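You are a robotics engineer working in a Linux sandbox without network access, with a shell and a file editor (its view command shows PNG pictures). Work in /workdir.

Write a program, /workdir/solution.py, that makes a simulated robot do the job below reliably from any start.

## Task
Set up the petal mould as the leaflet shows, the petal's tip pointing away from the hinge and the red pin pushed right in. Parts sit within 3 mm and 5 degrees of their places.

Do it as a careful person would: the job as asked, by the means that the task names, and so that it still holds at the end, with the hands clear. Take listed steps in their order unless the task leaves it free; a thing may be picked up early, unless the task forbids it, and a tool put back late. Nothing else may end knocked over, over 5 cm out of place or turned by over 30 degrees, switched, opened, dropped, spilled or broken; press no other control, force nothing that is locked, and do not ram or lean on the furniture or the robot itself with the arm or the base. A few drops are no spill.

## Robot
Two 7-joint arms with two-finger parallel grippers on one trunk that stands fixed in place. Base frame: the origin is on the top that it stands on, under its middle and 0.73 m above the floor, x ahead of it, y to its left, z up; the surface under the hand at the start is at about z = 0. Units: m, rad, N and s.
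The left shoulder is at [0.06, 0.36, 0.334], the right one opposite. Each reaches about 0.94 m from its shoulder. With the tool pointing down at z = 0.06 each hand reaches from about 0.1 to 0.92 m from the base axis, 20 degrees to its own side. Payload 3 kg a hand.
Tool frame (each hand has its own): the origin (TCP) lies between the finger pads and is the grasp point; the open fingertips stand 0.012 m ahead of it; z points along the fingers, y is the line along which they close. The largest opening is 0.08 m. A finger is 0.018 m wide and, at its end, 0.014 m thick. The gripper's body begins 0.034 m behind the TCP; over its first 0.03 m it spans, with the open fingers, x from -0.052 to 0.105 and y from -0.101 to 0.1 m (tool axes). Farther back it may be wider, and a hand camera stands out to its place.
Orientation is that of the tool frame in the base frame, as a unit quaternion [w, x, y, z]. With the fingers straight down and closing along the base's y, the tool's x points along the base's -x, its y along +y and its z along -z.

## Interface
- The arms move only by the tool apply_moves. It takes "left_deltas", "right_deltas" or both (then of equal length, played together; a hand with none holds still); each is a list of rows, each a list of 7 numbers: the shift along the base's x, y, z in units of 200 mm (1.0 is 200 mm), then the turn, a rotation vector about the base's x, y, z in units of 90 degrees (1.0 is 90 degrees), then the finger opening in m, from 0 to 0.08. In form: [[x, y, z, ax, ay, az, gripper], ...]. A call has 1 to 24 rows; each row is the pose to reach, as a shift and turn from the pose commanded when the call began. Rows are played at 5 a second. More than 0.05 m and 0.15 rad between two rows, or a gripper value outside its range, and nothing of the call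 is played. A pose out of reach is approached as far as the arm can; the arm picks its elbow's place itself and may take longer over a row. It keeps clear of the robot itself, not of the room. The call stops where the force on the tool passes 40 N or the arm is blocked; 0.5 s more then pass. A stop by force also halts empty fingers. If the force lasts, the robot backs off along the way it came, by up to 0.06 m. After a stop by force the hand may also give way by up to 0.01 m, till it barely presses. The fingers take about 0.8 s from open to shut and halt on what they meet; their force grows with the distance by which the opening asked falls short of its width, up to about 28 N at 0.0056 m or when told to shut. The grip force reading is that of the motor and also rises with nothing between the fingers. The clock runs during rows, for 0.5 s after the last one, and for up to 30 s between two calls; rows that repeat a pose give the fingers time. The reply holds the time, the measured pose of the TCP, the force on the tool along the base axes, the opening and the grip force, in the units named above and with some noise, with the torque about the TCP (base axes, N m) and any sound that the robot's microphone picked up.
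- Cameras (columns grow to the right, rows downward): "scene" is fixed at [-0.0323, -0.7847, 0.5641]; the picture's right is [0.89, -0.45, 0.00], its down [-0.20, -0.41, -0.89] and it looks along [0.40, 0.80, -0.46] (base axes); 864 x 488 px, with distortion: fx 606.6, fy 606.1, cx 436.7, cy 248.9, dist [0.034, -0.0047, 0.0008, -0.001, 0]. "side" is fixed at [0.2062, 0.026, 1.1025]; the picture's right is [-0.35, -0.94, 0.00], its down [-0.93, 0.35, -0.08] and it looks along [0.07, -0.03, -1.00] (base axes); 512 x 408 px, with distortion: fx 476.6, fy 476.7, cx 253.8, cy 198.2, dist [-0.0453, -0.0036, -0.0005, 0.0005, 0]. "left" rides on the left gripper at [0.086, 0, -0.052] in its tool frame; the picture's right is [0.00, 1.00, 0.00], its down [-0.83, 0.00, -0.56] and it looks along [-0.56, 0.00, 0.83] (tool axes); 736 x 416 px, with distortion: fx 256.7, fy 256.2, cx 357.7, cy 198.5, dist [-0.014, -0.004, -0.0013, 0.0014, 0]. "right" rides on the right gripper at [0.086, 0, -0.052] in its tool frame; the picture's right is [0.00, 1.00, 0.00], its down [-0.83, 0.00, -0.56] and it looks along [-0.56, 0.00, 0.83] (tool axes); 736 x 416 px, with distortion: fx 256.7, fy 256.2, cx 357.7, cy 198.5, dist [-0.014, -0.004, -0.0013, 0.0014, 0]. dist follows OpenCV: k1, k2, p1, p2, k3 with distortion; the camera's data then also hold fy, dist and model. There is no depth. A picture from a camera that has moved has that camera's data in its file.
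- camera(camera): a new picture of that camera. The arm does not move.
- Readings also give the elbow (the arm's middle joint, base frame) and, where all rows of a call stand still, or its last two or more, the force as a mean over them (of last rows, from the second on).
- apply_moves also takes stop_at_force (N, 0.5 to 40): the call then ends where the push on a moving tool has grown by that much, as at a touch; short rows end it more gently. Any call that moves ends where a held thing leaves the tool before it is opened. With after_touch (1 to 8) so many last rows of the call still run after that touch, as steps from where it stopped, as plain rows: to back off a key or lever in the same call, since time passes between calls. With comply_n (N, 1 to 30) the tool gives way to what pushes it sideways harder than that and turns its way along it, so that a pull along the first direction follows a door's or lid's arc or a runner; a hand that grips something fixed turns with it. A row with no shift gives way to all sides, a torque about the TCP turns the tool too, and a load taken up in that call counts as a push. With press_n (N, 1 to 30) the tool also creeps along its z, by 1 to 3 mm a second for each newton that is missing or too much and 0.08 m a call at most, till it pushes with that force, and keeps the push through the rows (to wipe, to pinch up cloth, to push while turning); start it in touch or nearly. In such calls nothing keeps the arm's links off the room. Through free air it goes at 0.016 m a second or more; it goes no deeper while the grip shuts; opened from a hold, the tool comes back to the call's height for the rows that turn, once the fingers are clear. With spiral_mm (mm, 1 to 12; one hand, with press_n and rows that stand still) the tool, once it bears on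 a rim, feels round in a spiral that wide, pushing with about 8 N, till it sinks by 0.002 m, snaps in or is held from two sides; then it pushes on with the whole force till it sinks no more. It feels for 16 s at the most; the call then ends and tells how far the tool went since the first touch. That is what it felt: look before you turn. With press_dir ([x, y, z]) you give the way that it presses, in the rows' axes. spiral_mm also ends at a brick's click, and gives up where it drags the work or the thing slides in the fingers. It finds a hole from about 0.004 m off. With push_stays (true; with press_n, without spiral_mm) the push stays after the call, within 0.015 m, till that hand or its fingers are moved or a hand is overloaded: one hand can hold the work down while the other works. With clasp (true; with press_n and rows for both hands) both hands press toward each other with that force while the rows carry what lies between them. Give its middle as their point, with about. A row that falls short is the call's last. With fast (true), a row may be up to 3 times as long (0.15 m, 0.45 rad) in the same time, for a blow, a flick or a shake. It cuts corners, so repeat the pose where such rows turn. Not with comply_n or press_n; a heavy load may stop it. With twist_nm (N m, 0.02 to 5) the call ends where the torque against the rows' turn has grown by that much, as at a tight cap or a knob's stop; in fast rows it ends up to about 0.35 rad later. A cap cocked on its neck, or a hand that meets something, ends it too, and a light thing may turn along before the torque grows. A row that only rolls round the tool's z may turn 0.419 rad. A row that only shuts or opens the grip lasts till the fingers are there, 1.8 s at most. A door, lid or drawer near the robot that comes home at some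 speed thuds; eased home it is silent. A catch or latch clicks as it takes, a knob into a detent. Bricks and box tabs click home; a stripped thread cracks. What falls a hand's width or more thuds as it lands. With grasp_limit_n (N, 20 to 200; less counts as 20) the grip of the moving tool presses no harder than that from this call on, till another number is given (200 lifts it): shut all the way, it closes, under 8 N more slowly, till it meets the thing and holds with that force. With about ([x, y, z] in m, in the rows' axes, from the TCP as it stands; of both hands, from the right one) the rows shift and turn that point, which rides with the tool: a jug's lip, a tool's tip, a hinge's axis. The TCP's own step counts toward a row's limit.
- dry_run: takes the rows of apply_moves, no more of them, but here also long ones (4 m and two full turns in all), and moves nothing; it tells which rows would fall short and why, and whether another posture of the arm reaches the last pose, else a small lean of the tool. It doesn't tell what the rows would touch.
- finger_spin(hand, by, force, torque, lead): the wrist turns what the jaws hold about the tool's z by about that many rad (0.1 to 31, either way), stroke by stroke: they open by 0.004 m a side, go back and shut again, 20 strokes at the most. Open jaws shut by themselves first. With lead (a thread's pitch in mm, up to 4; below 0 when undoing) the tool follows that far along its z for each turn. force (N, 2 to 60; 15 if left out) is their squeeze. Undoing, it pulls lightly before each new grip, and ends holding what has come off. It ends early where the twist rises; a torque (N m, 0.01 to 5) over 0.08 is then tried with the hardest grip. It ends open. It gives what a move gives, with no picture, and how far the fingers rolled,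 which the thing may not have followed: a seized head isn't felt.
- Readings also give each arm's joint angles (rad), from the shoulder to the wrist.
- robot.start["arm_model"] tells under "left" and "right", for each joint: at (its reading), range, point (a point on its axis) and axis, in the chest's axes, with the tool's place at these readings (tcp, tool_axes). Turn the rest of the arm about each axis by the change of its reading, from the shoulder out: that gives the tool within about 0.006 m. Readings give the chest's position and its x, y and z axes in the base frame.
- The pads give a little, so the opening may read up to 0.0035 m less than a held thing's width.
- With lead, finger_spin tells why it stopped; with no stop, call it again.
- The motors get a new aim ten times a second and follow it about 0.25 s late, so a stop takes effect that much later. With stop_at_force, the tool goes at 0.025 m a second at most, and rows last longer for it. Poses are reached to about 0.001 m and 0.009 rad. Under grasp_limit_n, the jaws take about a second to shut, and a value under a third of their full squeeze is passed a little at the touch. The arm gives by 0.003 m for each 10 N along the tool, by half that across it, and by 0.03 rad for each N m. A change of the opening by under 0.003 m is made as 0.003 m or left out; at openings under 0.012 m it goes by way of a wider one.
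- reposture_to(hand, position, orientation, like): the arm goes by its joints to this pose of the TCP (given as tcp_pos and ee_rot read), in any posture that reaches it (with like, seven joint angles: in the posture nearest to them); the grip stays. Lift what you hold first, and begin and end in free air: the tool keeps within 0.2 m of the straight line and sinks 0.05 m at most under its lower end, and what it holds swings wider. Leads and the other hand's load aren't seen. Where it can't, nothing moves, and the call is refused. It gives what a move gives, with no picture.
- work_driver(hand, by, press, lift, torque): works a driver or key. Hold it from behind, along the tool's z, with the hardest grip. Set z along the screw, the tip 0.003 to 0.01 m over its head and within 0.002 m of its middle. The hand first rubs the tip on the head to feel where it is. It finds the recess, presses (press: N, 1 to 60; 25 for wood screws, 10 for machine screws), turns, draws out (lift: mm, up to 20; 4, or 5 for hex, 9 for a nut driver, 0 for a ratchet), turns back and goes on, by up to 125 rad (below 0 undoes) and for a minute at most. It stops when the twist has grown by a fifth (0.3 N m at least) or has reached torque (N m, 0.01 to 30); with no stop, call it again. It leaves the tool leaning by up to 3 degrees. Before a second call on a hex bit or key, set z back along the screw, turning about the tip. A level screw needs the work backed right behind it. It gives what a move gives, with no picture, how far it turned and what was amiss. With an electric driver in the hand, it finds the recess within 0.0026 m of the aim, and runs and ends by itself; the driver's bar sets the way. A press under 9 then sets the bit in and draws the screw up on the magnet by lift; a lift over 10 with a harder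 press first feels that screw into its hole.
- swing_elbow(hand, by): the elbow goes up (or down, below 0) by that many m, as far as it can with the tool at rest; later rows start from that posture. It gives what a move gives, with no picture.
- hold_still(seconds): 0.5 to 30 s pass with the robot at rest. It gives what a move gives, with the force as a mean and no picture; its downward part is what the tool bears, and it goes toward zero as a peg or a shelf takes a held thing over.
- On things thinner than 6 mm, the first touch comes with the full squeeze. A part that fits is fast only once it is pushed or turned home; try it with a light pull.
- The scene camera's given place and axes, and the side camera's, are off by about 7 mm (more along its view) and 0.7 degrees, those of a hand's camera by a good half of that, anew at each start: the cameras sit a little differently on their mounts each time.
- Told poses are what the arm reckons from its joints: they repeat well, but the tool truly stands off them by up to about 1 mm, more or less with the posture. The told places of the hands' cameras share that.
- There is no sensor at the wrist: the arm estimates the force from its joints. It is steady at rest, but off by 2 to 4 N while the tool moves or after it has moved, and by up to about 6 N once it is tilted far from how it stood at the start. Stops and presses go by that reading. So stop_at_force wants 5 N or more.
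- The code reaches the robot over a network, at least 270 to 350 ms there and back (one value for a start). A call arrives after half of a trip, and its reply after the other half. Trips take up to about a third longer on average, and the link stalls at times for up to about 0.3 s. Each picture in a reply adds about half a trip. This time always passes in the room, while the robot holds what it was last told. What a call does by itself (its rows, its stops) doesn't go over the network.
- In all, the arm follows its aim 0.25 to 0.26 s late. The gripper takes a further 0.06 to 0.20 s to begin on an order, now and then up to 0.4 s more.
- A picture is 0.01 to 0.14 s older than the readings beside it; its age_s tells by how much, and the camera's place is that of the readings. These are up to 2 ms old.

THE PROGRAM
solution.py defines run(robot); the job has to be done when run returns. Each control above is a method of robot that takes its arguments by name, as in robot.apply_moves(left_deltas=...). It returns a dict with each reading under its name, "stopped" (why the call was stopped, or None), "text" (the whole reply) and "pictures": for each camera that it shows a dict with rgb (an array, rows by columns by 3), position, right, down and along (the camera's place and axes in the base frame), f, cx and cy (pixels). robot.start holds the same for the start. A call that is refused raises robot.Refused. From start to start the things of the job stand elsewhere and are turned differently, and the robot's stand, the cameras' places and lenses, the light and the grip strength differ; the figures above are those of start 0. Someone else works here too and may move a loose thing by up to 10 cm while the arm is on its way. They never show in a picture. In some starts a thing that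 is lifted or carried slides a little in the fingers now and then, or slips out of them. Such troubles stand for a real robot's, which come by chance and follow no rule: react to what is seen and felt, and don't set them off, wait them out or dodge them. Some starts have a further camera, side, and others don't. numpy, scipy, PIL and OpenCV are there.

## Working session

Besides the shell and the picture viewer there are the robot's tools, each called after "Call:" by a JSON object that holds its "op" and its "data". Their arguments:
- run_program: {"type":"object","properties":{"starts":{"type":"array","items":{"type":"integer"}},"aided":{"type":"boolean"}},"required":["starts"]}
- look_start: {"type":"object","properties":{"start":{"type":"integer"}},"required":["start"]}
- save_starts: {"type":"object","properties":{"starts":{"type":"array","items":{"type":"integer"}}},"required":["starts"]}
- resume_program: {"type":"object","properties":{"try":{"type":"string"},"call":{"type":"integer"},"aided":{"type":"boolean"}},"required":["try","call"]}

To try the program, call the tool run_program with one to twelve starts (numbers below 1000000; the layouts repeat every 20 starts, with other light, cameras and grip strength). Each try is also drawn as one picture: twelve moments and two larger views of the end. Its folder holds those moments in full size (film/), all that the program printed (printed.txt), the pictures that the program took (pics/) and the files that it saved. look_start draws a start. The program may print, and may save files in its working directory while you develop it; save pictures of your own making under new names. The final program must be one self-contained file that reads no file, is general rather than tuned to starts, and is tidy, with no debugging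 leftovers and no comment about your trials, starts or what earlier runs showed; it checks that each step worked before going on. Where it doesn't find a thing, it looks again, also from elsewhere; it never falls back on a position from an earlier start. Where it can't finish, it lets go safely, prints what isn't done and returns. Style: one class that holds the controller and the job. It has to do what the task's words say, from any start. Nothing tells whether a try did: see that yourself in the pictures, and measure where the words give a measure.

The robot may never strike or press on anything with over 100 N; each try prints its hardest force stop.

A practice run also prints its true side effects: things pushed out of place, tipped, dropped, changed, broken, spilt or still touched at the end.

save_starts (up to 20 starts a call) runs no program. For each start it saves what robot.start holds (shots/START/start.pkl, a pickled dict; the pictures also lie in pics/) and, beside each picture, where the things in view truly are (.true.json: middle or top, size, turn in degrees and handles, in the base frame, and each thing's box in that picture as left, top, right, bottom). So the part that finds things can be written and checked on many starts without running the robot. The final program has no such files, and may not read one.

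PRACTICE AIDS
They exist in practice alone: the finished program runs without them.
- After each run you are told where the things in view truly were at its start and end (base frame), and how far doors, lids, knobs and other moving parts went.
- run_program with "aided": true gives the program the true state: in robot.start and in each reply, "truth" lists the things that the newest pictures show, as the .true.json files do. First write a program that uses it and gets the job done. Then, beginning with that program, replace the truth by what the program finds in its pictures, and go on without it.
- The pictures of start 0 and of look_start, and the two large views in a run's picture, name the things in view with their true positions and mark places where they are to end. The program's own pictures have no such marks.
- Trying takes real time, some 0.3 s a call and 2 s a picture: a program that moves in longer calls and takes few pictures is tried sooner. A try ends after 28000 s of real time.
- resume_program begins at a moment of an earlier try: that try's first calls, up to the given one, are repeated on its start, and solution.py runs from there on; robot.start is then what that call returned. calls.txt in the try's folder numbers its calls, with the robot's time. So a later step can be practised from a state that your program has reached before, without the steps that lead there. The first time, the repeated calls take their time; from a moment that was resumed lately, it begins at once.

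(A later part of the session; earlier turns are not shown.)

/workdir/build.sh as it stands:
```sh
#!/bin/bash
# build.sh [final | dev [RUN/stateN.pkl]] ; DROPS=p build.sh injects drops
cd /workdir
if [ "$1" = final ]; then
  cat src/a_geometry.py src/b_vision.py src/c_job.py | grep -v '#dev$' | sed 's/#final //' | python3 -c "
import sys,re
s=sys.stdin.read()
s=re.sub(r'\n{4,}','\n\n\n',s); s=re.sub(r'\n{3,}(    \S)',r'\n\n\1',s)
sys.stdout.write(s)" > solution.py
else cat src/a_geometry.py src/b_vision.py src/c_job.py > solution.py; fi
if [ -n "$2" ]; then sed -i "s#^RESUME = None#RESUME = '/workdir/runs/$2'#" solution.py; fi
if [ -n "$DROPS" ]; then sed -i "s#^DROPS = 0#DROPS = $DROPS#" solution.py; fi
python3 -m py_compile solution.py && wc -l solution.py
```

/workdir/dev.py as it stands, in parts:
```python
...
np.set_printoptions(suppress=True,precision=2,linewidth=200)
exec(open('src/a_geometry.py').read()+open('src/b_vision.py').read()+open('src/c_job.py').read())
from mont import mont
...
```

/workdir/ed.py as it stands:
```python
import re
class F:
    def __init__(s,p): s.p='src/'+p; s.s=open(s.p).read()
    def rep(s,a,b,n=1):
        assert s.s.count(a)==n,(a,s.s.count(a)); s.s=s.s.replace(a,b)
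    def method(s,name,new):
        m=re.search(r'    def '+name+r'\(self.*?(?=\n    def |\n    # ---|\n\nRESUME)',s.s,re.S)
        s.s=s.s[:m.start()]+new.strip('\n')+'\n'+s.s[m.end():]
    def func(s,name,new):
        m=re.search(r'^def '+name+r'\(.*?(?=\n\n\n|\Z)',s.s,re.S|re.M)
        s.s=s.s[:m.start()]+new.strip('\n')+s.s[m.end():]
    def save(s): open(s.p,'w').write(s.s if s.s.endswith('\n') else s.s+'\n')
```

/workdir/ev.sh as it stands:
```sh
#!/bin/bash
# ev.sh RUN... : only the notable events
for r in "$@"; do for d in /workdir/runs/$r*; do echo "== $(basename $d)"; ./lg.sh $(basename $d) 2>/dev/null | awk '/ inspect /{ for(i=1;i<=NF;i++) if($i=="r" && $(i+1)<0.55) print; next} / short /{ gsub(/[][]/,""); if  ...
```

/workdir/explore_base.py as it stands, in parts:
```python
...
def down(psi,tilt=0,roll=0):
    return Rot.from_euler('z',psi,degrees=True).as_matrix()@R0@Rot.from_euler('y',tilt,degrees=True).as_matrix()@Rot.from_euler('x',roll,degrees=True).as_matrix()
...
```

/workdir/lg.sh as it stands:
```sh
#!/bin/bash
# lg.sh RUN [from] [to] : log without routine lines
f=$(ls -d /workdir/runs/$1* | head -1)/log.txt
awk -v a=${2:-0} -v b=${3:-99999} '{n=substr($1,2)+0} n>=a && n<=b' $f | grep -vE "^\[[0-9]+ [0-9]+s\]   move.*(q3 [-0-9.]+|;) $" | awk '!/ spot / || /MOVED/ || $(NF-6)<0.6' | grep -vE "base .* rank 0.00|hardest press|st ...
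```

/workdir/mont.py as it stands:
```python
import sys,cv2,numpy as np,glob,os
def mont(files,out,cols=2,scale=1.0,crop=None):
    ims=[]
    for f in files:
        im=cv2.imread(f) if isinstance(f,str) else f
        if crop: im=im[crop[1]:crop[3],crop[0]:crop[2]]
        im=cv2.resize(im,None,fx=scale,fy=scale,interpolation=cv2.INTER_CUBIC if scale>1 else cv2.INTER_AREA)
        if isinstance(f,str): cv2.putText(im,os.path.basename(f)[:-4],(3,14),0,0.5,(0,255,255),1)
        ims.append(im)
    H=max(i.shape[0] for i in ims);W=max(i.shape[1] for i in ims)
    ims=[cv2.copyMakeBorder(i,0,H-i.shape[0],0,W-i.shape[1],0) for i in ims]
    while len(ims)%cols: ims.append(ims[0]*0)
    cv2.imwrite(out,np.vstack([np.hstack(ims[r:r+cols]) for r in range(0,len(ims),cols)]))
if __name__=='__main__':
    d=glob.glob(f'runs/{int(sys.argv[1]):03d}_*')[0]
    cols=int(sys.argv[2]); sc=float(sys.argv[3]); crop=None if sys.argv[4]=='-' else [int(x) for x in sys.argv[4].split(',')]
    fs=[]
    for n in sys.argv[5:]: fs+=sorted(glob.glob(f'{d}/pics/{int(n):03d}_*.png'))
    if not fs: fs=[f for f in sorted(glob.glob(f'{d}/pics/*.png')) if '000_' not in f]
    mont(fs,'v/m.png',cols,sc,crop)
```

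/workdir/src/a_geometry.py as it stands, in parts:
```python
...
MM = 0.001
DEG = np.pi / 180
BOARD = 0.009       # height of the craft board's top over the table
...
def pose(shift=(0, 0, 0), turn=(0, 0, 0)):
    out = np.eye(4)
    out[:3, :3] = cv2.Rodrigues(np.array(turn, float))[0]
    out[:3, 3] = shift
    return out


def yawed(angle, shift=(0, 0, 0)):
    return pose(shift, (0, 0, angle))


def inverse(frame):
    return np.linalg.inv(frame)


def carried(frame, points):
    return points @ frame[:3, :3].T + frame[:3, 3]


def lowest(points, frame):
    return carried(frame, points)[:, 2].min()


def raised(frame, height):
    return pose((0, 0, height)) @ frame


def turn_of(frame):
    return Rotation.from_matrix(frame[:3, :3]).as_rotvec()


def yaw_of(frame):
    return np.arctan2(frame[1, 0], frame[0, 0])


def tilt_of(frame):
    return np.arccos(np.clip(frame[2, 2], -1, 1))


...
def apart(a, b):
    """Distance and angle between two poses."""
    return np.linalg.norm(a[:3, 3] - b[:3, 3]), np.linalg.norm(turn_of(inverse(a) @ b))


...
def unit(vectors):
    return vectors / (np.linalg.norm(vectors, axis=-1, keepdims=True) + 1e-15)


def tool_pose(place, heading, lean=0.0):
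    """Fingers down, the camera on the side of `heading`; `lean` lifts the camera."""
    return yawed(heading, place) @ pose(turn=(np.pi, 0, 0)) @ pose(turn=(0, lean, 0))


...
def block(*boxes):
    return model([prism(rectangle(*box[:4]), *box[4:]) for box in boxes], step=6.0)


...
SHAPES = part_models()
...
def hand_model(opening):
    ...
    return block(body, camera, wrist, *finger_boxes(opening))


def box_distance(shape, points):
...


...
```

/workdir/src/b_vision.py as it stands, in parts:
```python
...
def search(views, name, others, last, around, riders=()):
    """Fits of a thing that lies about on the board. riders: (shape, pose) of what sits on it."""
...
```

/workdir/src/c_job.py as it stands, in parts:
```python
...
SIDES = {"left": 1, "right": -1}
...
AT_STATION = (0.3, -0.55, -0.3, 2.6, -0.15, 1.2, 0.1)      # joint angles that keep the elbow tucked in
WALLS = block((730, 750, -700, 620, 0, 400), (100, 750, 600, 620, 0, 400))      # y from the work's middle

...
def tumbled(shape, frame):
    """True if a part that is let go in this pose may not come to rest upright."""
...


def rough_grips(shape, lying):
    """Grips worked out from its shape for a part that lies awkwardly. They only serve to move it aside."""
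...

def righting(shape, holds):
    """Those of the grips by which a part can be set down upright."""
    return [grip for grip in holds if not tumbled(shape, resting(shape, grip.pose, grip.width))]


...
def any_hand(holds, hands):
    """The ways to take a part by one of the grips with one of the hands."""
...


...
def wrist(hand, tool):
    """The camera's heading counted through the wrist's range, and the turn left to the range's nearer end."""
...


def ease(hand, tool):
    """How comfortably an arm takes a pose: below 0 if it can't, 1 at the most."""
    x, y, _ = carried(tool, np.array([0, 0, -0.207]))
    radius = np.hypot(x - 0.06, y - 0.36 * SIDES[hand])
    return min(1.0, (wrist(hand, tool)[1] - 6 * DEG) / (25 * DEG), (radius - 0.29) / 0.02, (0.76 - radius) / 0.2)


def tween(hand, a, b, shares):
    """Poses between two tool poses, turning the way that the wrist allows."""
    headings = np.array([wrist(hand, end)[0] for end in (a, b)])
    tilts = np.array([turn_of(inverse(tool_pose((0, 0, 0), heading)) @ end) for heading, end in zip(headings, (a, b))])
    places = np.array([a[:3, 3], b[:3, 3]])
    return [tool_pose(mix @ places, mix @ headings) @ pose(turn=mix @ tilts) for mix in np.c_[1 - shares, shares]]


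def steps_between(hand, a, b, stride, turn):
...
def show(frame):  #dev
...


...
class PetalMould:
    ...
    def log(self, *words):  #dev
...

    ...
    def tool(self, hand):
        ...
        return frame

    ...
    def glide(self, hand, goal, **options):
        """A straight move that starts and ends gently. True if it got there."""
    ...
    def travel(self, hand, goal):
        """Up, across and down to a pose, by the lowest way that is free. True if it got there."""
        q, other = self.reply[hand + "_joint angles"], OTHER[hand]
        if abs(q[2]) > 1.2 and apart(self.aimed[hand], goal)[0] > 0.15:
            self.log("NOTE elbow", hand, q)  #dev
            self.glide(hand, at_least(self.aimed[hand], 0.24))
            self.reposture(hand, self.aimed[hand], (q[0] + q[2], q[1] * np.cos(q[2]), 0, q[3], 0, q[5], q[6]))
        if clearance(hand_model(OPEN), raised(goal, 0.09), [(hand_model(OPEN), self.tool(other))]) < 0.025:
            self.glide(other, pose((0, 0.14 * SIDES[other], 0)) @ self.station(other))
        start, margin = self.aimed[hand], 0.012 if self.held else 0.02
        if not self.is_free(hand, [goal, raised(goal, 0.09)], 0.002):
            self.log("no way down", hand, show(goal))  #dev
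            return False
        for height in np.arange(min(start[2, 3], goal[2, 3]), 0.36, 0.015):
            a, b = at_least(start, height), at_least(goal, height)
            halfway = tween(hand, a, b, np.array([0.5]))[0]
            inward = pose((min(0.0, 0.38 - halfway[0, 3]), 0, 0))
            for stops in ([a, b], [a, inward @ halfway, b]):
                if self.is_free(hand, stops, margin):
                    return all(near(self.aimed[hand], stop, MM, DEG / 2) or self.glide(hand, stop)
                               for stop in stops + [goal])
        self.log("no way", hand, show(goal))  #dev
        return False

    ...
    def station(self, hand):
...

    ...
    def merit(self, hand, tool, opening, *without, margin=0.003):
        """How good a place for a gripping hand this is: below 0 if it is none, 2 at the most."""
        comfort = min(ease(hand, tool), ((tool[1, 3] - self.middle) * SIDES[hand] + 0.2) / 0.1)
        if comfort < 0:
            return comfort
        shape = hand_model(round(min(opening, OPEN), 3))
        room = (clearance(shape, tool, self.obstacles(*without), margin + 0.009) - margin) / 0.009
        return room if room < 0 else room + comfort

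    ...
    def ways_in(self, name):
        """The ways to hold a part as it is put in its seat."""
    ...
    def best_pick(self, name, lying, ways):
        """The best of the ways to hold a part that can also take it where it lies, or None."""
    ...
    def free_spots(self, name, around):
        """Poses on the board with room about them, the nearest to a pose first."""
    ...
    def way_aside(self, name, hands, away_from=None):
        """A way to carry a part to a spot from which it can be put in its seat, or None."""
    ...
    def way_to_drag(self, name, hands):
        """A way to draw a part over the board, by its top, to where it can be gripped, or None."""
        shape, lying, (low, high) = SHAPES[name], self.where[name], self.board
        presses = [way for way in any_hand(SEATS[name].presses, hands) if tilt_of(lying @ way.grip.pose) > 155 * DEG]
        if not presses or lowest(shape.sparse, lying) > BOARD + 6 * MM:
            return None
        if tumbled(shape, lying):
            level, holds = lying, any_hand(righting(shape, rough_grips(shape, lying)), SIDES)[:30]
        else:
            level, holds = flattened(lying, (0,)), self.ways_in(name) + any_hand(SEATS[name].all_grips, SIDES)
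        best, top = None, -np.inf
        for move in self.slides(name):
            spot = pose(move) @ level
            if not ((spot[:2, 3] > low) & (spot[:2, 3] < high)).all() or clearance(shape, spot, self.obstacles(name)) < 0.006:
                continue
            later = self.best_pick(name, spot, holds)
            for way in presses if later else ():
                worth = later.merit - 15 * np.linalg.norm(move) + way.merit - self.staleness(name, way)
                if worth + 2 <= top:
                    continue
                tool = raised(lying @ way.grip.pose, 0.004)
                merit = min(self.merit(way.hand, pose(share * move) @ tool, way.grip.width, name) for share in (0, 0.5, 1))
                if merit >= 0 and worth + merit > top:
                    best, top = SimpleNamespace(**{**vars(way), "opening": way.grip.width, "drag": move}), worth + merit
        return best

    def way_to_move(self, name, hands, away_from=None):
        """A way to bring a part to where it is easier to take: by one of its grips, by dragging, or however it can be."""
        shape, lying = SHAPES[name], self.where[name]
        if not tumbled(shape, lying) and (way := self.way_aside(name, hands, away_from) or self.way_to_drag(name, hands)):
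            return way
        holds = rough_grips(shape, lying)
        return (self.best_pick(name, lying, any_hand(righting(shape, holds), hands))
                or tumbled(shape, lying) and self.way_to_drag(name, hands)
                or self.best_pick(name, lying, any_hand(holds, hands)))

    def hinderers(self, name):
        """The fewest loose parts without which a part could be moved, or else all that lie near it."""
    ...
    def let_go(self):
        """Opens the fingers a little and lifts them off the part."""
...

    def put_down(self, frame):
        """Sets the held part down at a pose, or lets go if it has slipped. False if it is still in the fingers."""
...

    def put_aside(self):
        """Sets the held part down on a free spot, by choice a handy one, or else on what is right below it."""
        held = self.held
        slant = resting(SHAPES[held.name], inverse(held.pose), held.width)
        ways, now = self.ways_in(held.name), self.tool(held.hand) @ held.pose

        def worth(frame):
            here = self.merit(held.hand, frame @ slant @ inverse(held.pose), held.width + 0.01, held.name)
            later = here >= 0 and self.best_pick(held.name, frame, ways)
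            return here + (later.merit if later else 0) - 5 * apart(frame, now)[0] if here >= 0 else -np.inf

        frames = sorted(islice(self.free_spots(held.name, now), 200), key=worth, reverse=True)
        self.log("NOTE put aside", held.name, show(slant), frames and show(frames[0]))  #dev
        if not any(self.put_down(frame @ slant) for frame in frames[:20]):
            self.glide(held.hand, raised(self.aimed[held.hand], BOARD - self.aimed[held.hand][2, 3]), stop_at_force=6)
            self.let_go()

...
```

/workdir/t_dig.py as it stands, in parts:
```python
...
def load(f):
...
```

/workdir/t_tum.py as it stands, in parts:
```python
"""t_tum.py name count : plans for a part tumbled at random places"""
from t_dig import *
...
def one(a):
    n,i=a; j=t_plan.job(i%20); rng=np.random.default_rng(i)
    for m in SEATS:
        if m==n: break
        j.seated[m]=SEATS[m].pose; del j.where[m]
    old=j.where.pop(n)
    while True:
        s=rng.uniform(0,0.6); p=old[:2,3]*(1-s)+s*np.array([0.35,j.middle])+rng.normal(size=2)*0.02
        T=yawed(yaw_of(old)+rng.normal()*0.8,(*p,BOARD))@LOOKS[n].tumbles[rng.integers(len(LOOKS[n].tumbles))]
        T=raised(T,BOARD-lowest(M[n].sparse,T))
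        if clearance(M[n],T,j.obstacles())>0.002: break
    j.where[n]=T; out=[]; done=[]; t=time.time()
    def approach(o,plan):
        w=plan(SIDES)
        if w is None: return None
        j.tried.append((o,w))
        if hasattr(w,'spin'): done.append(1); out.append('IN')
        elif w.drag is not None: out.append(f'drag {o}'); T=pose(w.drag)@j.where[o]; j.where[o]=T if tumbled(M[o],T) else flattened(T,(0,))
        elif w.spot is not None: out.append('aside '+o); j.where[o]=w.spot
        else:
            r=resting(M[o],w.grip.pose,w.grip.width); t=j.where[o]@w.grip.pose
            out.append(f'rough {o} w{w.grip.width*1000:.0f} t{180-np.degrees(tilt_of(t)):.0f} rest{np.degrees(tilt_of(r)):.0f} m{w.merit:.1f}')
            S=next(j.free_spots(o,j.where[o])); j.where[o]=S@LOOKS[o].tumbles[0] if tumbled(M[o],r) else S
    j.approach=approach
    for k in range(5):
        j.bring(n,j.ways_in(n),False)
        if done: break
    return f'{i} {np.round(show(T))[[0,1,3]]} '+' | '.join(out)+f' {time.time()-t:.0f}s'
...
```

```bash
cd /workdir && python3 - <<'E'
from ed import F
f=F('c_job.py')
f.func('resting','''
def grounded(shape, attitude):
    """A part's pose, from its upright place on the board, in which it touches the board in an attitude."""
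    return raised(attitude, shape.sparse[:, 2].min() - lowest(shape.sparse, attitude))


def resting(shape, grip, width):
    """The most upright pose, from its place on the board, in which a gripped part can be set down."""
    upward, fingers = -grip[:3, 2], hand_model(round(width, 2)).sparse
    turn = unit(np.cross(upward, (0, 0, 1))) * np.arccos(np.clip(upward[2], -1, 1))
    for share in np.linspace(0, 1, 15):
        slant = grounded(shape, pose(turn=share * turn))
        if tilt_of(slant @ grip) > 122 * DEG and lowest(fingers, slant @ grip) > shape.sparse[:, 2].min() - 3 * MM:
            break
    return slant
''')
f.func('righting','''
def righting(shape, lying, hands):
    """The ways to take a part by which it can be set down upright."""
    holds = rough_grips(shape, lying)
    return any_hand([grip for grip in holds if not tumbled(shape, resting(shape, grip.pose, grip.width))], hands)
''')
f.rep('any_hand(righting(shape, rough_grips(shape, lying)), SIDES)[:30]','righting(shape, lying, SIDES)[:40]')
f.method('way_to_move','''
    def way_to_move(self, name, hands, away_from=None):
        """A way to bring a part to where it is easier to take: by one of its grips, by dragging, or however it can be."""
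        shape, lying = SHAPES[name], self.where[name]
        if tumbled(shape, lying):
            way = self.best_pick(name, lying, righting(shape, lying, hands)) or self.way_to_drag(name, hands)
        else:
            way = (self.way_aside(name, hands, away_from) or self.way_to_drag(name, hands)
                   or self.best_pick(name, lying, righting(shape, lying, hands)))
        return way or self.best_pick(name, lying, any_hand(rough_grips(shape, lying), hands))
''')
f.method('put_aside','''
    def places_for(self, held):
        """Free poses on the board at which a held part can be set down, those handiest for its next grip first."""
        name, shape, now = held.name, SHAPES[held.name], self.tool(held.hand) @ held.pose
        slant, settled, ways = resting(shape, inverse(held.pose), held.width), np.eye(4), self.ways_in(name)
        if tumbled(shape, slant) and tumbled(shape, held.lay):
            slant = settled = grounded(shape, yawed(-yaw_of(held.lay)) @ pose(turn=turn_of(held.lay)))
            ways = righting(shape, held.lay, SIDES)[:40]

        def worth(frame):
            here = self.merit(held.hand, frame @ slant @ inverse(held.pose), held.width + 0.01, name)
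            later = here >= 0 and self.best_pick(name, frame @ settled, ways)
            return here + (later.merit + 2 if later else 0) - 5 * apart(frame, now)[0] if here >= 0 else -np.inf

        return [frame @ slant for frame in sorted(islice(self.free_spots(name, now), 200), key=worth, reverse=True)]

    def put_aside(self):
        """Sets the held part down on a free spot, or else on what is right below it."""
        hand, places = self.held.hand, self.places_for(self.held)
        self.log("NOTE put aside", self.held.name, places and show(places[0]))  #dev
        if not any(self.put_down(place) for place in places[:20]):
            self.glide(hand, raised(self.aimed[hand], BOARD - self.aimed[hand][2, 3]), stop_at_force=6)
            self.let_go()
''')
f.save()
s=open('t_tum.py').read()
a=s.index("            r=resting("); b=s.index("    j.approach=approach")
s=s[:a]+'''            t=j.where[o]@w.grip.pose; lay=j.where.pop(o); j.tool=lambda h: t if h==w.hand else j.station(h)
            held=SimpleNamespace(name=o,hand=w.hand,width=w.grip.width,lay=lay,pose=inverse(w.grip.pose))
            r=j.places_for(held)[0]; j.tool=j.station; t2=r@w.grip.pose
            out.append(f'rough {o} w{w.grip.width*1000:.0f} t{180-np.degrees(tilt_of(t)):.0f}>{180-np.degrees(tilt_of(t2)):.0f} rest{np.degrees(tilt_of(r)):.0f} m{w.merit:.1f}/{j.merit(w.hand,t2,w.grip.width+0.008,o):.1f}')
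            j.where[o]=r if tumbled(M[o],r) else yawed(yaw_of(r),(*r[:2,3],BOARD-M[o].sparse[:,2].min()))
'''+s[b:]
open('t_tum.py','w').write(s)
E
timeout 560 python3 t_tum.py lever 16
```

```text
0 [ 443. -268.  -21.] rough lever w8 t20>55 rest15 m1.0/2.0 | IN 4s
1 [ 519. -261.  145.] drag lever | rough lever w8 t20>55 rest15 m0.0/1.2 | IN 11s
2 [ 450. -272.  113.] drag lever | rough lever w8 t20>55 rest15 m1.0/2.0 | IN 15s
3 [ 400. -264.   40.] rough lever w20 t0>0 rest90 m1.8/2.0 | rough lever w8 t20>55 rest15 m1.0/2.0 | IN 14s
4 [ 409. -304.   75.] rough lever w8 t20>55 rest15 m0.8/2.0 | IN 4s
5 [ 450. -204.   83.] drag lever | rough lever w8 t20>55 rest15 m0.4/2.0 | IN 13s
6 [ 441. -262.   87.] drag lever | rough lever w8 t20>55 rest15 m1.0/2.0 | IN 15s
7 [ 429. -195.   52.] rough lever w20 t0>0 rest90 m1.8/2.0 | rough lever w8 t20>55 rest15 m1.0/2.0 | IN 15s
8 [ 420. -212.  124.] rough lever w8 t20>55 rest15 m-0.8/0.7 | aside lever | IN 5s
9 [ 529. -264.   11.] rough lever w20 t20>20 rest90 m1.6/2.0 | rough lever w8 t20>55 rest15 m1.0/1.8 | IN 18s
10 [ 375. -103.  -78.] drag lever | rough lever w8 t20>55 rest15 m1.0/2.0 | IN 12s
11 [ 453. -261.   82.] drag lever | rough lever w8 t20>55 rest15 m1.0/2.0 | IN 13s
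12 [ 408. -193.   82.] drag lever | rough lever w8 t20>55 rest15 m1.0/2.0 | IN 12s
13 [ 385. -156.   -5.] drag lever | rough lever w8 t20>55 rest15 m1.0/2.0 | IN 12s
14 [ 421. -151.  -43.] rough lever w20 t0>0 rest90 m1.8/2.0 | rough lever w8 t20>55 rest15 m1.1/1.8 | IN 17s
15 [ 464. -246.  -26.] rough lever w20 t0>0 rest90 m1.7/2.0 | rough lever w8 t20>55 rest15 m1.0/1.8 | IN 15s
```

```bash
cd /workdir && for n in plunger weight deckle; do timeout 180 python3 t_tum.py $n 6; done; ./build.sh dev 023_start91/state206.pkl
```

```text
0 [379.  47.  89.] rough plunger w18 t20>45 rest25 m1.3/2.0 | IN 4s
1 [412.  83. 107.] rough plunger w18 t20>45 rest25 m1.1/2.0 | IN 3s
2 [ 337.  227. -160.] rough plunger w48 t0>0 rest90 m1.8/2.0 | rough plunger w18 t20>55 rest15 m1.3/2.0 | IN 9s
3 [408.  96. 106.] rough plunger w18 t0>0 rest90 m1.6/2.0 | rough plunger w18 t20>55 rest15 m1.3/2.0 | IN 15s
4 [ 385.  120. -138.] rough plunger w18 t20>45 rest25 m1.3/2.0 | IN 3s
5 [342.  90. -98.] rough plunger w18 t20>55 rest15 m1.3/2.0 | IN 4s
0 [ 374.  -62. -164.] rough weight w26 t0>0 rest90 m1.8/2.0 | rough weight w44 t0>58 rest32 m1.8/1.3 | IN 16s
1 [447. 174.  89.] rough weight w44 t20>35 rest35 m1.6/2.0 | IN 3s
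2 [367.  17.  29.] rough weight w44 t40>36 rest14 m0.9/2.0 | IN 4s
3 [348. -18. 122.] rough weight w44 t40>32 rest18 m1.3/2.0 | IN 4s
4 [351.   1.  76.] rough weight w44 t0>58 rest32 m1.8/1.0 | IN 3s
5 [345.  11.  70.] rough weight w44 t20>55 rest15 m1.6/0.7 | IN 3s
0 [452. 224. 153.] rough deckle w20 t20>51 rest39 m1.6/1.8 | IN 4s
1 [454. 271.  66.] rough deckle w20 t20>51 rest39 m1.6/1.9 | IN 3s
2 [ 492.  293. -151.] rough deckle w20 t20>51 rest39 m1.6/2.0 | IN 3s
3 [441. 314. 108.] rough deckle w20 t20>51 rest39 m1.6/2.0 | IN 2s
4 [434. 251.  26.] rough deckle w20 t20>51 rest39 m1.6/2.0 | IN 3s
5 [399. 183.  65.] rough deckle w20 t20>51 rest39 m1.6/2.0 | IN 4s
1747 solution.py
```

Call:
{"op": "resume_program", "data": {"try": "runs/023_start91", "call": 206}}

```text
start 91: the program ran to its end; ended at 826 s after 175 calls; force stops 0; side effects: pressed on wallx+ with the arm or base; picture: runs/024_start91/film.png
truly, at the start (base frame, m): drain grid middle [0.365, 0.32, 0.023], turned -90.0 degrees; wire sieve plate middle [0.365, -0.26, 0.022], turned -90.0 degrees; petal deckle middle [0.49, 0.38, 0.019], turned 39.0 degrees; petal plunger middle [0.45, 0.052, 0.033], turned 33.0 degrees; press lever middle [0.463, -0.307, 0.03], turned 91.0 degrees; hinge pin middle [0.452, -0.07, 0.027], turned -90.0 degrees; iron weight middle [0.41, -0.137, 0.022], turned 121.0 degrees; petal mould leaflet middle [0.63, 0.005, 0.133], turned -90.0 degrees; blue craft board middle [0.35, 0.03, 0.014], turned -90.0 degrees; mould base middle [0.275, 0.035, 0.063], turned -90.0 degrees
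truly, at the end (base frame, m): drain grid middle [0.275, 0.031, 0.033], turned -90.0 degrees; wire sieve plate middle [0.275, 0.03, 0.04], turned -90.0 degrees; petal deckle middle [0.275, 0.03, 0.053], turned -90.0 degrees; petal plunger middle [0.275, 0.03, 0.067], turned -90.0 degrees; press lever middle [0.275, 0.043, 0.112], turned -90.0 degrees; hinge pin middle [0.27, 0.135, 0.102], turned -90.0 degrees; iron weight middle [0.275, -0.05, 0.123], turned 35.0 degrees; mould base middle [0.275, 0.035, 0.063], turned -90.0 degrees; blue craft board middle [0.35, 0.03, 0.014], turned -90.0 degrees; petal mould leaflet middle [0.63, 0.005, 0.133], turned -90.0 degrees
```

```bash
cd /workdir && ./ev.sh 024_; sed -n '/put aside/,/state saved/p' runs/024_start91/log.txt | sed -E 's/err \[[^]]*\]//' | cut -c1-250 | tail -32
```

```text
== 024_start91
208 NOTE study lever
212 spot lever [382,-58,16,-37,103,-104] r 0.58 M
212 way lever right [93,-6,40,-84,-84,-58] 0.024 1.04 ROUGH
216 spot lever [394,-74,16,37,-104,-104] r 0.80 M
216 NOTE drag lever [-70. -57.  -0.]
229 NOTE study lever
233 way lever left [93,6,39,83,-83,58] 0.024 0.09 ROUGH
245 aside lever False
245 NOTE put aside lever [440,47,11,13,8,59]
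248 move left 16 [482,122,106,144,-38,76] w 0.0068 arm was blocked (forearm on something outside
248 TEXT left hand out of reach,approached as far as the arm can: row 15 (row 15: joint 5 at its end (1 is at 
248 TEXT the left forearm leant on something,up to 154 N
248 NOTE elbow left [-1.018,0.967,1.225,2.608,-2.855,0.775,-1.211]
249 move left 8 [481,120,158,144,-38,76] w 0.0068 arm was blocked
249 TEXT the left forearm leant on something,up to 45 N
251 reposture left [41,-1,-27,0,0,1] q [-1.26,0.75,1.59,2.65,-2.56,0.59,-1.26] ; stopped  arm was blocked (for
251 TEXT the left forearm leant on something,up to 121 N
264 NOTE study lever
281 aside lever [420,87,9,0,0,-90]
[245 541s] NOTE put aside lever [440.0, 47.5, 11.3, 13.8, 8.1, 59.6]
[246 546s]   move left 5 [229.0, -156.3, 105.8, 69.2, 146.9, -12.0]  F [-0.8, 1.0, -3.6] w 0.0068 q [1.4, 0.34, -0.2, 2.41, -0.5, 0.09, 0.85] elbow [106, 183, 605] ; 
[247 550s]   move left 16 [357.8, -14.3, 106.6, -154.1, -72.0, -24.6]  F [-2.4, -0.2, 0.1] w 0.0068 q [0.63, 0.27, 0.32, 2.37, -0.63, 0.71, -0.79] elbow [174, 244, 617] ; 
[248 556s]   move left 16 [482.6, 122.5, 106.4, 144.9, -38.4, 76.7]  F [-0.8, 1.7, -2.7] w 0.0068 q [-1.02, 0.97, 1.23, 2.61, -2.86, 0.78, -1.21] elbow [271, 554, 491] ; stopped in row 16 (left hand): the arm was blocked (forearm on something outside
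[248 556s]    TEXT left hand out of reach, approached as far as the arm can: row 15 (row 15: joint 5 at its end (1 is at the shoulder); short by 0.003 m and 0.017 rad)
[248 556s]    TEXT the left forearm leant on something, up to 154 N
[248 556s] NOTE elbow left [-1.018, 0.967, 1.225, 2.608, -2.855, 0.775, -1.211]
[249 557s]   move left 8 [481.3, 120.7, 158.0, 144.9, -38.4, 76.7]  F [-1.3, 1.7, -2.9] w 0.0068 q [-1.13, 0.88, 1.4, 2.64, -2.7, 0.7, -1.25] elbow [241, 553, 525] ; stopped in row 5 (left hand): the arm was blocked; the commanded pose is now the mea
[249 557s]    TEXT the left forearm leant on something, up to 45 N
[250 559s]   move left 5 [480.7, 120.8, 209.8, 144.9, -38.4, 76.7]  F [-1.3, 2.2, -3.6] w 0.0068 q [-1.27, 0.8, 1.59, 2.66, -2.54, 0.61, -1.3] elbow [206, 551, 556] ; 
[251 561s]   reposture left [41.1, -1.6, -27.7, 0.1, -0.0, 1.0] q [-1.26, 0.75, 1.59, 2.65, -2.56, 0.59, -1.26] ; stopped (left hand): the arm was blocked (forearm on something outside); the commanded pose is now the measured one
[251 561s]    TEXT the left forearm leant on something, up to 121 N
[252 566s]   move left 15 [260.9, -139.2, 107.9, -158.7, -0.4, -84.5]  F [-0.4, 2.3, -1.4] w 0.0068 q [0.32, 0.98, 1.2, 2.24, -1.9, 1.72, -0.62] elbow [300, 200, 487] ; 
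[253 567s]   move left 4 [261.1, -139.2, 78.5, -158.7, -0.4, -84.5]  F [-1.9, 2.5, -1.6] w 0.0068 q [0.37, 1.01, 1.13, 2.22, -1.93, 1.7, -0.59] elbow [301, 188, 472] ; 
[254 567s] held 254 slid [-1.9, 0.2, -1.5, 0.7, 0.7, 0.9] rank 0.66 e 0.79 c 0.95 s 0.58
[255 571s]   move left 4 [263.7, -139.4, 73.8, 158.7, 1.1, 83.5]  F [-2.9, 2.5, -1.8] w 0.0068 q [0.35, 1.03, 1.13, 2.22, -1.96, 1.7, -0.58] elbow [306, 191, 467] ; 
[256 573s]   move left 4 [263.4, -140.1, 53.8, 158.7, 1.1, 83.5]  F [-2.9, 2.9, 0.6] w 0.0068 q [0.38, 1.06, 1.09, 2.2, -1.98, 1.69, -0.56] elbow [305, 183, 456] ; stopped in row 4 (left hand): the force on the tool changed by as much as was asked; t
[257 574s]   move left 1 [263.4, -140.0, 53.7, 158.7, 1.1, 83.5]  F [-3.1, 3.0, 0.0] w 0.0177 q [0.38, 1.06, 1.09, 2.2, -1.98, 1.69, -0.56] elbow [305, 183, 456] ; 
[258 576s]   move left 5 [263.2, -139.5, 93.9, 158.7, 1.1, 83.5]  F [-1.8, 2.9, -1.6] w 0.0177 q [0.33, 0.99, 1.17, 2.24, -1.92, 1.69, -0.6] elbow [302, 198, 481] ; 
[259 578s]   move left 7 [263.1, -139.5, 210.1, 158.7, 1.1, 83.5]  F [-1.9, 2.1, -1.5] w 0.0177 q [0.14, 0.83, 1.44, 2.28, -1.75, 1.71, -0.74] elbow [287, 245, 539] ; 
[260 582s]   reposture left [-0.1, 0.2, -0.4, 0.2, -0.1, 0.0] q [0.3, -0.5, -0.25, 2.66, -0.1, 1.24, 0.13] ; 
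[261 583s]   move left 1 [380.3, 346.8, 280.3, -0.2, -164.9, 0.2]  F [0.2, 1.0, -0.4] w 0.0801 q [0.3, -0.5, -0.25, 2.66, -0.1, 1.24, 0.13] elbow [-12, 403, 650] ; 
[262 585s]   reposture right [0.0, 0.5, 0.2, 0.2, 0.1, 0.3] q [0.39, -0.46, -0.15, 2.63, 0.0, 1.22, 0.27] ; 
[264 585s] state saved
```

```bash
cd /workdir && sed -n 1,75p src/a_geometry.py | grep -A7 "def tool_pose\|def yawed\|def unit" ; python3 - <<'E'
from ed import F
f=F('c_job.py')
f.func('ease','''
def ease(hand, tool):
    """How comfortably an arm takes a pose: below 0 if it can't, 1 at the most."""
    reach = carried(tool, WRIST)[:2] - (0.06, 0.36 * SIDES[hand])
    radius, outward_lean = np.linalg.norm(reach), -tool[:2, 2] @ unit(reach)
    return min(1.0, (wrist(hand, tool)[1] - 6 * DEG) / (25 * DEG), (radius - 0.29) / 0.02, (0.76 - radius) / 0.2,
               (0.42 - outward_lean) / 0.15)
''')
f.func('tween','''
def tween(hand, a, b, shares):
    """Poses between two tool poses, turning the way that the wrist allows."""
    headings = np.array([wrist(hand, end)[0] for end in (a, b)])
    tilts = np.array([turn_of(end @ inverse(tool_pose((0, 0, 0), heading))) for heading, end in zip(headings, (a, b))])
    places = np.array([a[:3, 3], b[:3, 3]])
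    return [pose(mix @ places, mix @ tilts) @ tool_pose((0, 0, 0), mix @ headings) for mix in np.c_[1 - shares, shares]]
''')
f.rep('''WALLS = block(''','''WRIST = np.array([0, 0, -0.207])                            # in the tool's frame
WALLS = block(''')
f.rep('''        comfort = min(ease(hand, tool), ((tool[1, 3] - self.middle) * SIDES[hand] + 0.2) / 0.1)
''','''        to_walls = box_distance(WALLS, carried(tool, WRIST[None]) - (0, self.middle, 0)) - 0.15 * np.sin(tilt_of(tool))
        comfort = min(ease(hand, tool), ((tool[1, 3] - self.middle) * SIDES[hand] + 0.2) / 0.1, (to_walls - 0.07) / 0.03)
''')
f.save()
E
timeout 500 python3 t_tum.py lever 12; python3 t_plan.py | grep -v "^[0-9]*  [0-9]*s"
```

```text
def yawed(angle, shift=(0, 0, 0)):
    return pose(shift, (0, 0, angle))


def inverse(frame):
    return np.linalg.inv(frame)


0 [ 443. -268.  -21.] rough lever w8 t20>55 rest15 m1.0/1.5 | IN 4s
1 [ 519. -261.  145.] drag lever | rough lever w8 t20>55 rest15 m0.0/0.6 | IN 13s
2 [ 450. -272.  113.] drag lever | rough lever w8 t20>55 rest15 m0.6/1.5 | IN 16s
3 [ 400. -264.   40.] rough lever w20 t0>0 rest90 m1.8/2.0 | rough lever w8 t20>55 rest15 m1.0/1.5 | IN 16s
4 [ 409. -304.   75.] rough lever w8 t20>55 rest15 m0.6/1.5 | IN 4s
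5 [ 450. -204.   83.] drag lever | rough lever w8 t20>55 rest15 m0.1/1.5 | IN 13s
6 [ 441. -262.   87.] drag lever | rough lever w8 t20>55 rest15 m0.7/1.8 | IN 14s
7 [ 429. -195.   52.] rough lever w20 t0>0 rest90 m1.8/2.0 | rough lever w8 t20>55 rest15 m1.0/1.4 | IN 15s
8 [ 420. -212.  124.] rough lever w8 t20>55 rest15 m-0.8/-2.1 | aside lever | IN 3s
9 [ 529. -264.   11.] rough lever w20 t20>20 rest90 m1.6/2.0 | rough lever w8 t20>55 rest15 m-0.4/1.8 | IN 17s
10 [ 375. -103.  -78.] drag lever | rough lever w8 t20>55 rest15 m0.6/1.5 | IN 11s
11 [ 453. -261.   82.] drag lever | rough lever w8 t20>55 rest15 m0.7/1.5 | IN 13s
0 ASIDE sieve r h0 x40 z13 l0 o72 m2.6 | STUDY deckle | ASIDE deckle l h0 x0 z16 l0 o72 m4.0 15s
1 STUDY deckle | ASIDE deckle l h0 x0 z16 l0 o72 m4.0 3s
2 ASIDE plunger l h15 x0 z42 l10 o34 m2.8 14s
3 STUDY deckle | ASIDE deckle l h0 x0 z16 l0 o72 m4.0 | STUDY lever | ASIDE lever r h180 x-38 z15 l0 o32 m4.0 5s
5 STUDY lever | ASIDE lever r h180 x-38 z15 l0 o32 m4.0 | pin r h0 x-26 z4 l0 o34 m2.4 3s
6 STUDY deckle | ASIDE deckle l h180 x-26 z16 l0 o72 m3.7 6s
8 STUDY grid | ASIDE deckle l h90 x-63 z16 l0 o30 m2.7 28s
10 STUDY deckle | ASIDE deckle l h0 x0 z16 l0 o72 m4.0 3s
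12 STUDY lever | ASIDE lever r h180 x-38 z15 l0 o32 m4.0 | pin r h0 x-26 z4 l0 o34 m2.4 3s
13 ASIDE deckle l h180 x0 z16 l0 o72 m4.0 3s
18 STUDY deckle | ASIDE deckle l h180 x-14 z16 l0 o72 m3.9 3s
```

```bash
cd /workdir && python3 - <<'E'
from ed import F
f=F('c_job.py')
f.rep('''        def worth(frame):
            here = self.merit(held.hand, frame @ slant @ inverse(held.pose), held.width + 0.01, name)
            later = here >= 0 and self.best_pick(name, frame @ settled, ways)
            return here + (later.merit + 2 if later else 0) - 5 * apart(frame, now)[0] if here >= 0 else -np.inf

        return [frame @ slant for frame in sorted(islice(self.free_spots(name, now), 200), key=worth, reverse=True)]
''','''        def room(frame):
            return self.merit(held.hand, frame @ slant @ inverse(held.pose), held.width + 0.01, name)

        def worth(frame):
            later = self.best_pick(name, frame @ settled, ways)
            return room(frame) + (later.merit + 2 if later else 0) - 5 * apart(frame, now)[0]

        frames = islice((frame for frame in self.free_spots(name, now) if room(frame) >= 0), 150)
        return [frame @ slant for frame in sorted(frames, key=worth, reverse=True)]
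''')
f.rep('''if abs(q[2]) > 1.2 and apart(''','''if abs(q[2]) > 1.2 and tilt_of(self.aimed[hand]) > 155 * DEG and apart(''')
f.save()
E
./build.sh dev 023_start91/state206.pkl
```

```text
1753 solution.py
```

Call:
{"op": "resume_program", "data": {"try": "runs/023_start91", "call": 206}}

```text
start 91: the program ran to its end; ended at 797 s after 161 calls; force stops 0; side effects: pressed on wallx+ with the arm or base; picture: runs/025_start91/film.png
truly, at the start (base frame, m): drain grid middle [0.365, 0.32, 0.023], turned -90.0 degrees; wire sieve plate middle [0.365, -0.26, 0.022], turned -90.0 degrees; petal deckle middle [0.49, 0.38, 0.019], turned 39.0 degrees; petal plunger middle [0.45, 0.052, 0.033], turned 33.0 degrees; press lever middle [0.463, -0.307, 0.03], turned 91.0 degrees; hinge pin middle [0.452, -0.07, 0.027], turned -90.0 degrees; iron weight middle [0.41, -0.137, 0.022], turned 121.0 degrees; petal mould leaflet middle [0.63, 0.005, 0.133], turned -90.0 degrees; blue craft board middle [0.35, 0.03, 0.014], turned -90.0 degrees; mould base middle [0.275, 0.035, 0.063], turned -90.0 degrees
truly, at the end (base frame, m): drain grid middle [0.275, 0.031, 0.033], turned -90.0 degrees; wire sieve plate middle [0.275, 0.03, 0.04], turned -90.0 degrees; petal deckle middle [0.275, 0.03, 0.053], turned -90.0 degrees; petal plunger middle [0.275, 0.03, 0.067], turned -90.0 degrees; press lever middle [0.275, 0.043, 0.112], turned -90.0 degrees; hinge pin middle [0.27, 0.135, 0.102], turned -90.0 degrees; iron weight middle [0.275, -0.05, 0.123], turned 30.0 degrees; mould base middle [0.275, 0.035, 0.063], turned -90.0 degrees; blue craft board middle [0.35, 0.03, 0.014], turned -90.0 degrees; petal mould leaflet middle [0.63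, 0.005, 0.133], turned -90.0 degrees
```

```bash
cd /workdir && ./ev.sh 025_; sed -n '/put aside/,/state saved/p' runs/025_start91/log.txt | sed -E 's/err \[[^]]*\]//' | cut -c1-230 | head -16; cat fk.py
```

```text
== 025_start91
208 NOTE study lever
212 spot lever [382,-58,16,-37,103,-104] r 0.57 M
212 way lever right [93,-6,39,-84,-84,-58] 0.024 1.03 ROUGH
216 spot lever [394,-74,16,37,-104,-105] r 0.82 M
216 NOTE drag lever [-70. -57.  -0.]
229 NOTE study lever
233 way lever left [93,6,40,83,-83,58] 0.024 0.11 ROUGH
245 aside lever False
245 NOTE put aside lever [440,67,11,13,8,59]
249 move left 6 [488,136,149,142,-39,77] w 0.0068 arm was blocked (forearm on something outsid
249 TEXT the left forearm leant on something,up to 134 N
250 move left 5 [488,123,138,143,-40,77] w 0.0068 arm was blocked (forearm on something outside); 
250 TEXT the left forearm leant on something,up to 68 N
251 move left 6 [489,122,134,142,-45,79] w 0.0068 arm was blocked (forearm on something outsi
251 TEXT the left forearm leant on something,up to 512 N
252 move left 6 [488,120,137,142,-45,79] w 0.0068 arm was blocked
252 TEXT the left forearm leant on something,up to 27 N
253 move left 6 [488,121,136,142,-45,79] w 0.0068 arm was blocked (forearm on something outsid
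253 TEXT the left forearm leant on something,up to 40 N
254 TEXT the left forearm leant on something,up to 17 N
255 move left 16 [486,120,199,142,-43,78] w 0.0068 arm was blocked (forearm on something out
255 TEXT the left forearm leant on something,up to 54 N
256 move left 9 [488,136,182,142,-43,78] w 0.0068 arm was blocked (forearm on something outside);
256 TEXT the left forearm leant on something,up to 57 N
257 move left 9 [490,153,168,142,-43,78] w 0.0068 arm was blocked (forearm on something outs
257 TEXT the left forearm leant on something,up to 42 N
258 move left 9 [491,144,166,142,-44,78] w 0.0068 arm was blocked (forearm on something outsid
258 TEXT the left forearm leant on something,up to 82 N
260 move left 16 [485,145,199,142,-35,74] w 0.0068 arm was blocked (forearm on something ou
260 TEXT the left forearm leant on something,up to 30 N
261 move left 15 [484,144,198,142,-34,73] w 0.0068 arm was blocked (forearm on something o
261 TEXT the left forearm leant on something,up to 57 N
263 move left 15 [478,145,213,141,-24,68] w 0.0068 arm was blocked (forearm on something outs
263 TEXT the left forearm leant on something,up to 40 N
264 move left 15 [474,148,212,141,-15,64] w 0.0068 arm was blocked (forearm on something o
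264 TEXT the left forearm leant on something,up to 17 N
265 move left 15 [472,147,211,141,-14,63] w 0.0068 arm was blocked (forearm on something o
265 TEXT the left forearm leant on something,up to 59 N
266 move left 15 [468,148,210,140,-6,59] w 0.0068 arm was blocked (forearm on something outside
266 TEXT the left forearm leant on something,up to 44 N
267 move left 14 [466,148,209,141,-5,59] w 0.0068 arm was blocked (forearm on something outside); t
267 TEXT the left forearm leant on something,up to 58 N
268 move left 14 [465,147,209,141,-3,57] w 0.0068 arm was blocked (forearm on something outsi
268 TEXT the left forearm leant on something,up to 35 N
269 move left 14 [463,147,208,141,-2,57] w 0.0068 arm was blocked (forearm on something out
269 TEXT the left forearm leant on something,up to 60 N
270 TEXT the left forearm leant on something,up to 21 N
292 NOTE elbow left [2.121,-0.412,-2.426,2.623,-0.944,0.332,-2.587]
[245 541s] NOTE put aside lever [440.0, 67.5, 11.1, 13.9, 8.0, 59.6]
[246 547s]   move left 7 [230.0, -155.7, 166.2, 69.0, 147.1, -11.5]  F [-1.9, 0.6, -1.7] w 0.0068 q [1.35, 0.18, -0.12, 2.44, -0.4, 0.23, 0.74] elbow [99, 229, 631] ; 
[247 551s]   move left 16 [358.6, -3.3, 166.1, 132.5, 61.5, 24.5]  F [-1.6, 0.2, -2.2] w 0.0068 q [1.21, 0.07, -0.44, 2.49, -2.2, 0.09, 0.69] elbow [127, 281, 644] ; 
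[248 558s]   move left 16 [487.8, 148.8, 165.8, 142.6, -37.4, 76.1]  F [-1.9, -0.3, -3.0] w 0.0068 q [-1.19, 0.68, 1.43, 2.62, -2.86, 0.53, -0.96] elbow [213, 524, 572] ; 
[249 561s]   move left 6 [488.2, 136.9, 149.3, 142.7, -39.5, 77.1]  F [-2.6, 1.5, -1.7] w 0.0068 q [-1.13, 0.8, 1.35, 2.62, -2.84, 0.62, -1.11] elbow [235, 542, 541] ; stopped in row 3 (left hand): the arm was blocked (forearm on 
[249 561s]    TEXT the left forearm leant on something, up to 134 N
[250 563s]   move left 5 [488.8, 123.0, 138.3, 143.0, -40.1, 77.1]  F [-0.8, 1.8, -2.1] w 0.0068 q [-1.06, 0.86, 1.31, 2.6, -2.83, 0.67, -1.16] elbow [253, 543, 524] ; stopped in row 3 (left hand): the arm was blocked (forearm on 
[250 563s]    TEXT the left forearm leant on something, up to 68 N
[251 565s]   move left 6 [489.4, 122.5, 134.8, 142.6, -45.3, 79.6]  F [-0.3, 0.1, -2.5] w 0.0068 q [-1.07, 0.92, 1.3, 2.61, -2.84, 0.71, -1.27] elbow [257, 553, 509] ; stopped in row 3 (left hand): the arm was blocked (forearm on 
[251 565s]    TEXT the left forearm leant on something, up to 512 N
[252 567s]   move left 6 [488.0, 120.8, 137.1, 142.4, -45.2, 79.4]  F [-0.7, 0.9, -2.1] w 0.0068 q [-1.07, 0.91, 1.31, 2.61, -2.83, 0.71, -1.27] elbow [255, 553, 511] ; stopped in row 2 (left hand): the arm was blocked; the comman
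[252 567s]    TEXT the left forearm leant on something, up to 27 N
[253 568s]   move left 6 [488.0, 121.2, 136.7, 142.6, -45.6, 79.4]  F [-0.9, 0.7, -1.8] w 0.0068 q [-1.07, 0.92, 1.31, 2.61, -2.83, 0.71, -1.28] elbow [256, 553, 510] ; stopped in row 2 (left hand): the arm was blocked (forearm on
[253 568s]    TEXT the left forearm leant on something, up to 40 N
[254 571s]   move left 5 [488.2, 121.3, 199.3, 142.6, -45.6, 79.4]  F [-2.2, 1.7, -4.2] w 0.0068 q [-1.23, 0.8, 1.53, 2.63, -2.65, 0.6, -1.32] elbow [215, 549, 551] ; 
[254 571s]    TEXT the left forearm leant on something, up to 17 N
from dev import *
S=pickle.load(open('shots/11/start.pkl','rb'))
def FK(q,h='left'):
    m=S['arm_model'][h]; T=np.eye(4)
    for a,p,ax,x in zip(m['at'],m['point'],m['axis'],q):
        T=T@pose(p)@pose(turn=np.array(ax)*(x-a))@pose(-np.array(p))
    E=pose(m['tcp']); E[:3,:3]=np.array(m['tool_axes']).T
    return raised(T@E,0.334)
if __name__=='__main__':
  for a,b in [([-1.14,0.48,2.06,2.7,-0.63,0.78,-0.13],[1.23,-0.26,-0.26,2.74,-0.11,0.65,-0.5]),([-0.34,-0.52,0.38,2.66,0.19,1.25,-0.12],[0.54,-0.54,-0.47,2.65,-0.2,1.25,0.25])]:
    for t in np.linspace(0,1,7): print(show(FK(np.array(a)*(1-t)+t*np.array(b))))
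```

```bash
cd /workdir && python3 - <<'E'
import pickle,numpy as np,glob,re
np.set_printoptions(suppress=True,precision=3,linewidth=200)
S=pickle.load(open('shots/11/start.pkl','rb'))
for h in ('left',):
    m=S['arm_model'][h]
    for k in range(7): print(m['at'][k],m['range'][k],np.array(m['point'][k]),np.array(m['axis'][k]))
    print(m['tcp'],m['tool_axes'])
print([r for r in S['arm_model']['right']['range']])
from dev import *
rows=[]
for f in glob.glob('runs/02[1-5]*/log.txt'):
    for l in open(f):
        m=re.search(r'move (\w+) \d+ \[(.*?)\].* q \[(.*?)\] elbow \[(.*?)\]',l)
        if m:
            p=np.array(eval(m[2])); q=np.array(eval(m[3])); T=pose(p[:3]*MM,p[3:]*DEG); w=carried(T,WRIST); sh=np.array([.06,.36*SIDES[m[1]],.334]); r=w-sh
            out=np.arcsin(-T[:2,2]@unit(r[:2])); rows.append((np.hypot(*r[:2]),r[2],out,*q,np.array(eval(m[4]))[1]*SIDES[m[1]],SIDES[m[1]]))
R=np.array(rows); ok=(np.abs(R[:,7])<0.5)
A=np.c_[np.ones(len(R)),R[:,:3]]; c=np.linalg.lstsq(A[ok],R[ok,8],rcond=None)[0]; print(c,np.std(A[ok]@c-R[ok,8]),len(R))
print('q6 pct',np.percentile(R[:,8],[0,0.5,1,2,5,10,50,100])); print('left elbow y',np.percentile(R[R[:,-1]>0,-2],[50,90,97,99,100]))
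E
```

```text
0.14504 [-2.86234, 2.86234] [0.06 0.36 0.  ] [ 0.  0. -1.]
-0.44733 [-1.72788, 1.72788] [0.06 0.36 0.  ] [0.144 0.99  0.   ]
0.10001 [-2.86234, 2.86234] [-0.075  0.38   0.285] [ 0.428 -0.062 -0.902]
2.49408 [0.10472, 3.03687] [-0.003  0.361  0.32 ] [0.233 0.972 0.043]
0.04817 [-2.86234, 2.86234] [0.366 0.277 0.217] [-0.868  0.188  0.46 ]
1.09327 [-0.57596, 3.12414] [0.366 0.277 0.217] [0.211 0.977 0.   ]
0.21153 [-3.64774, 2.07694] [0.452 0.258 0.11 ] [-0. -0.  1.]
[0.4524, 0.2584, 0.0102] [[-1.0, 0.0014, -0.0002], [0.0014, 1.0, 0.0003], [0.0002, 0.0003, -1.0]]
[[-2.86234, 2.86234], [-1.72788, 1.72788], [-2.86234, 2.86234], [0.10472, 3.03687], [-2.86234, 2.86234], [-0.57596, 3.12414], [-3.64774, 2.07694]]
[0.03 1.02 2.98 1.31] 0.03519722807061294 2713
q6 pct [-0.57 -0.09 -0.04  0.    0.11  0.17  0.47  1.72]
left elbow y [301.   368.   415.68 542.57 554.  ]
```

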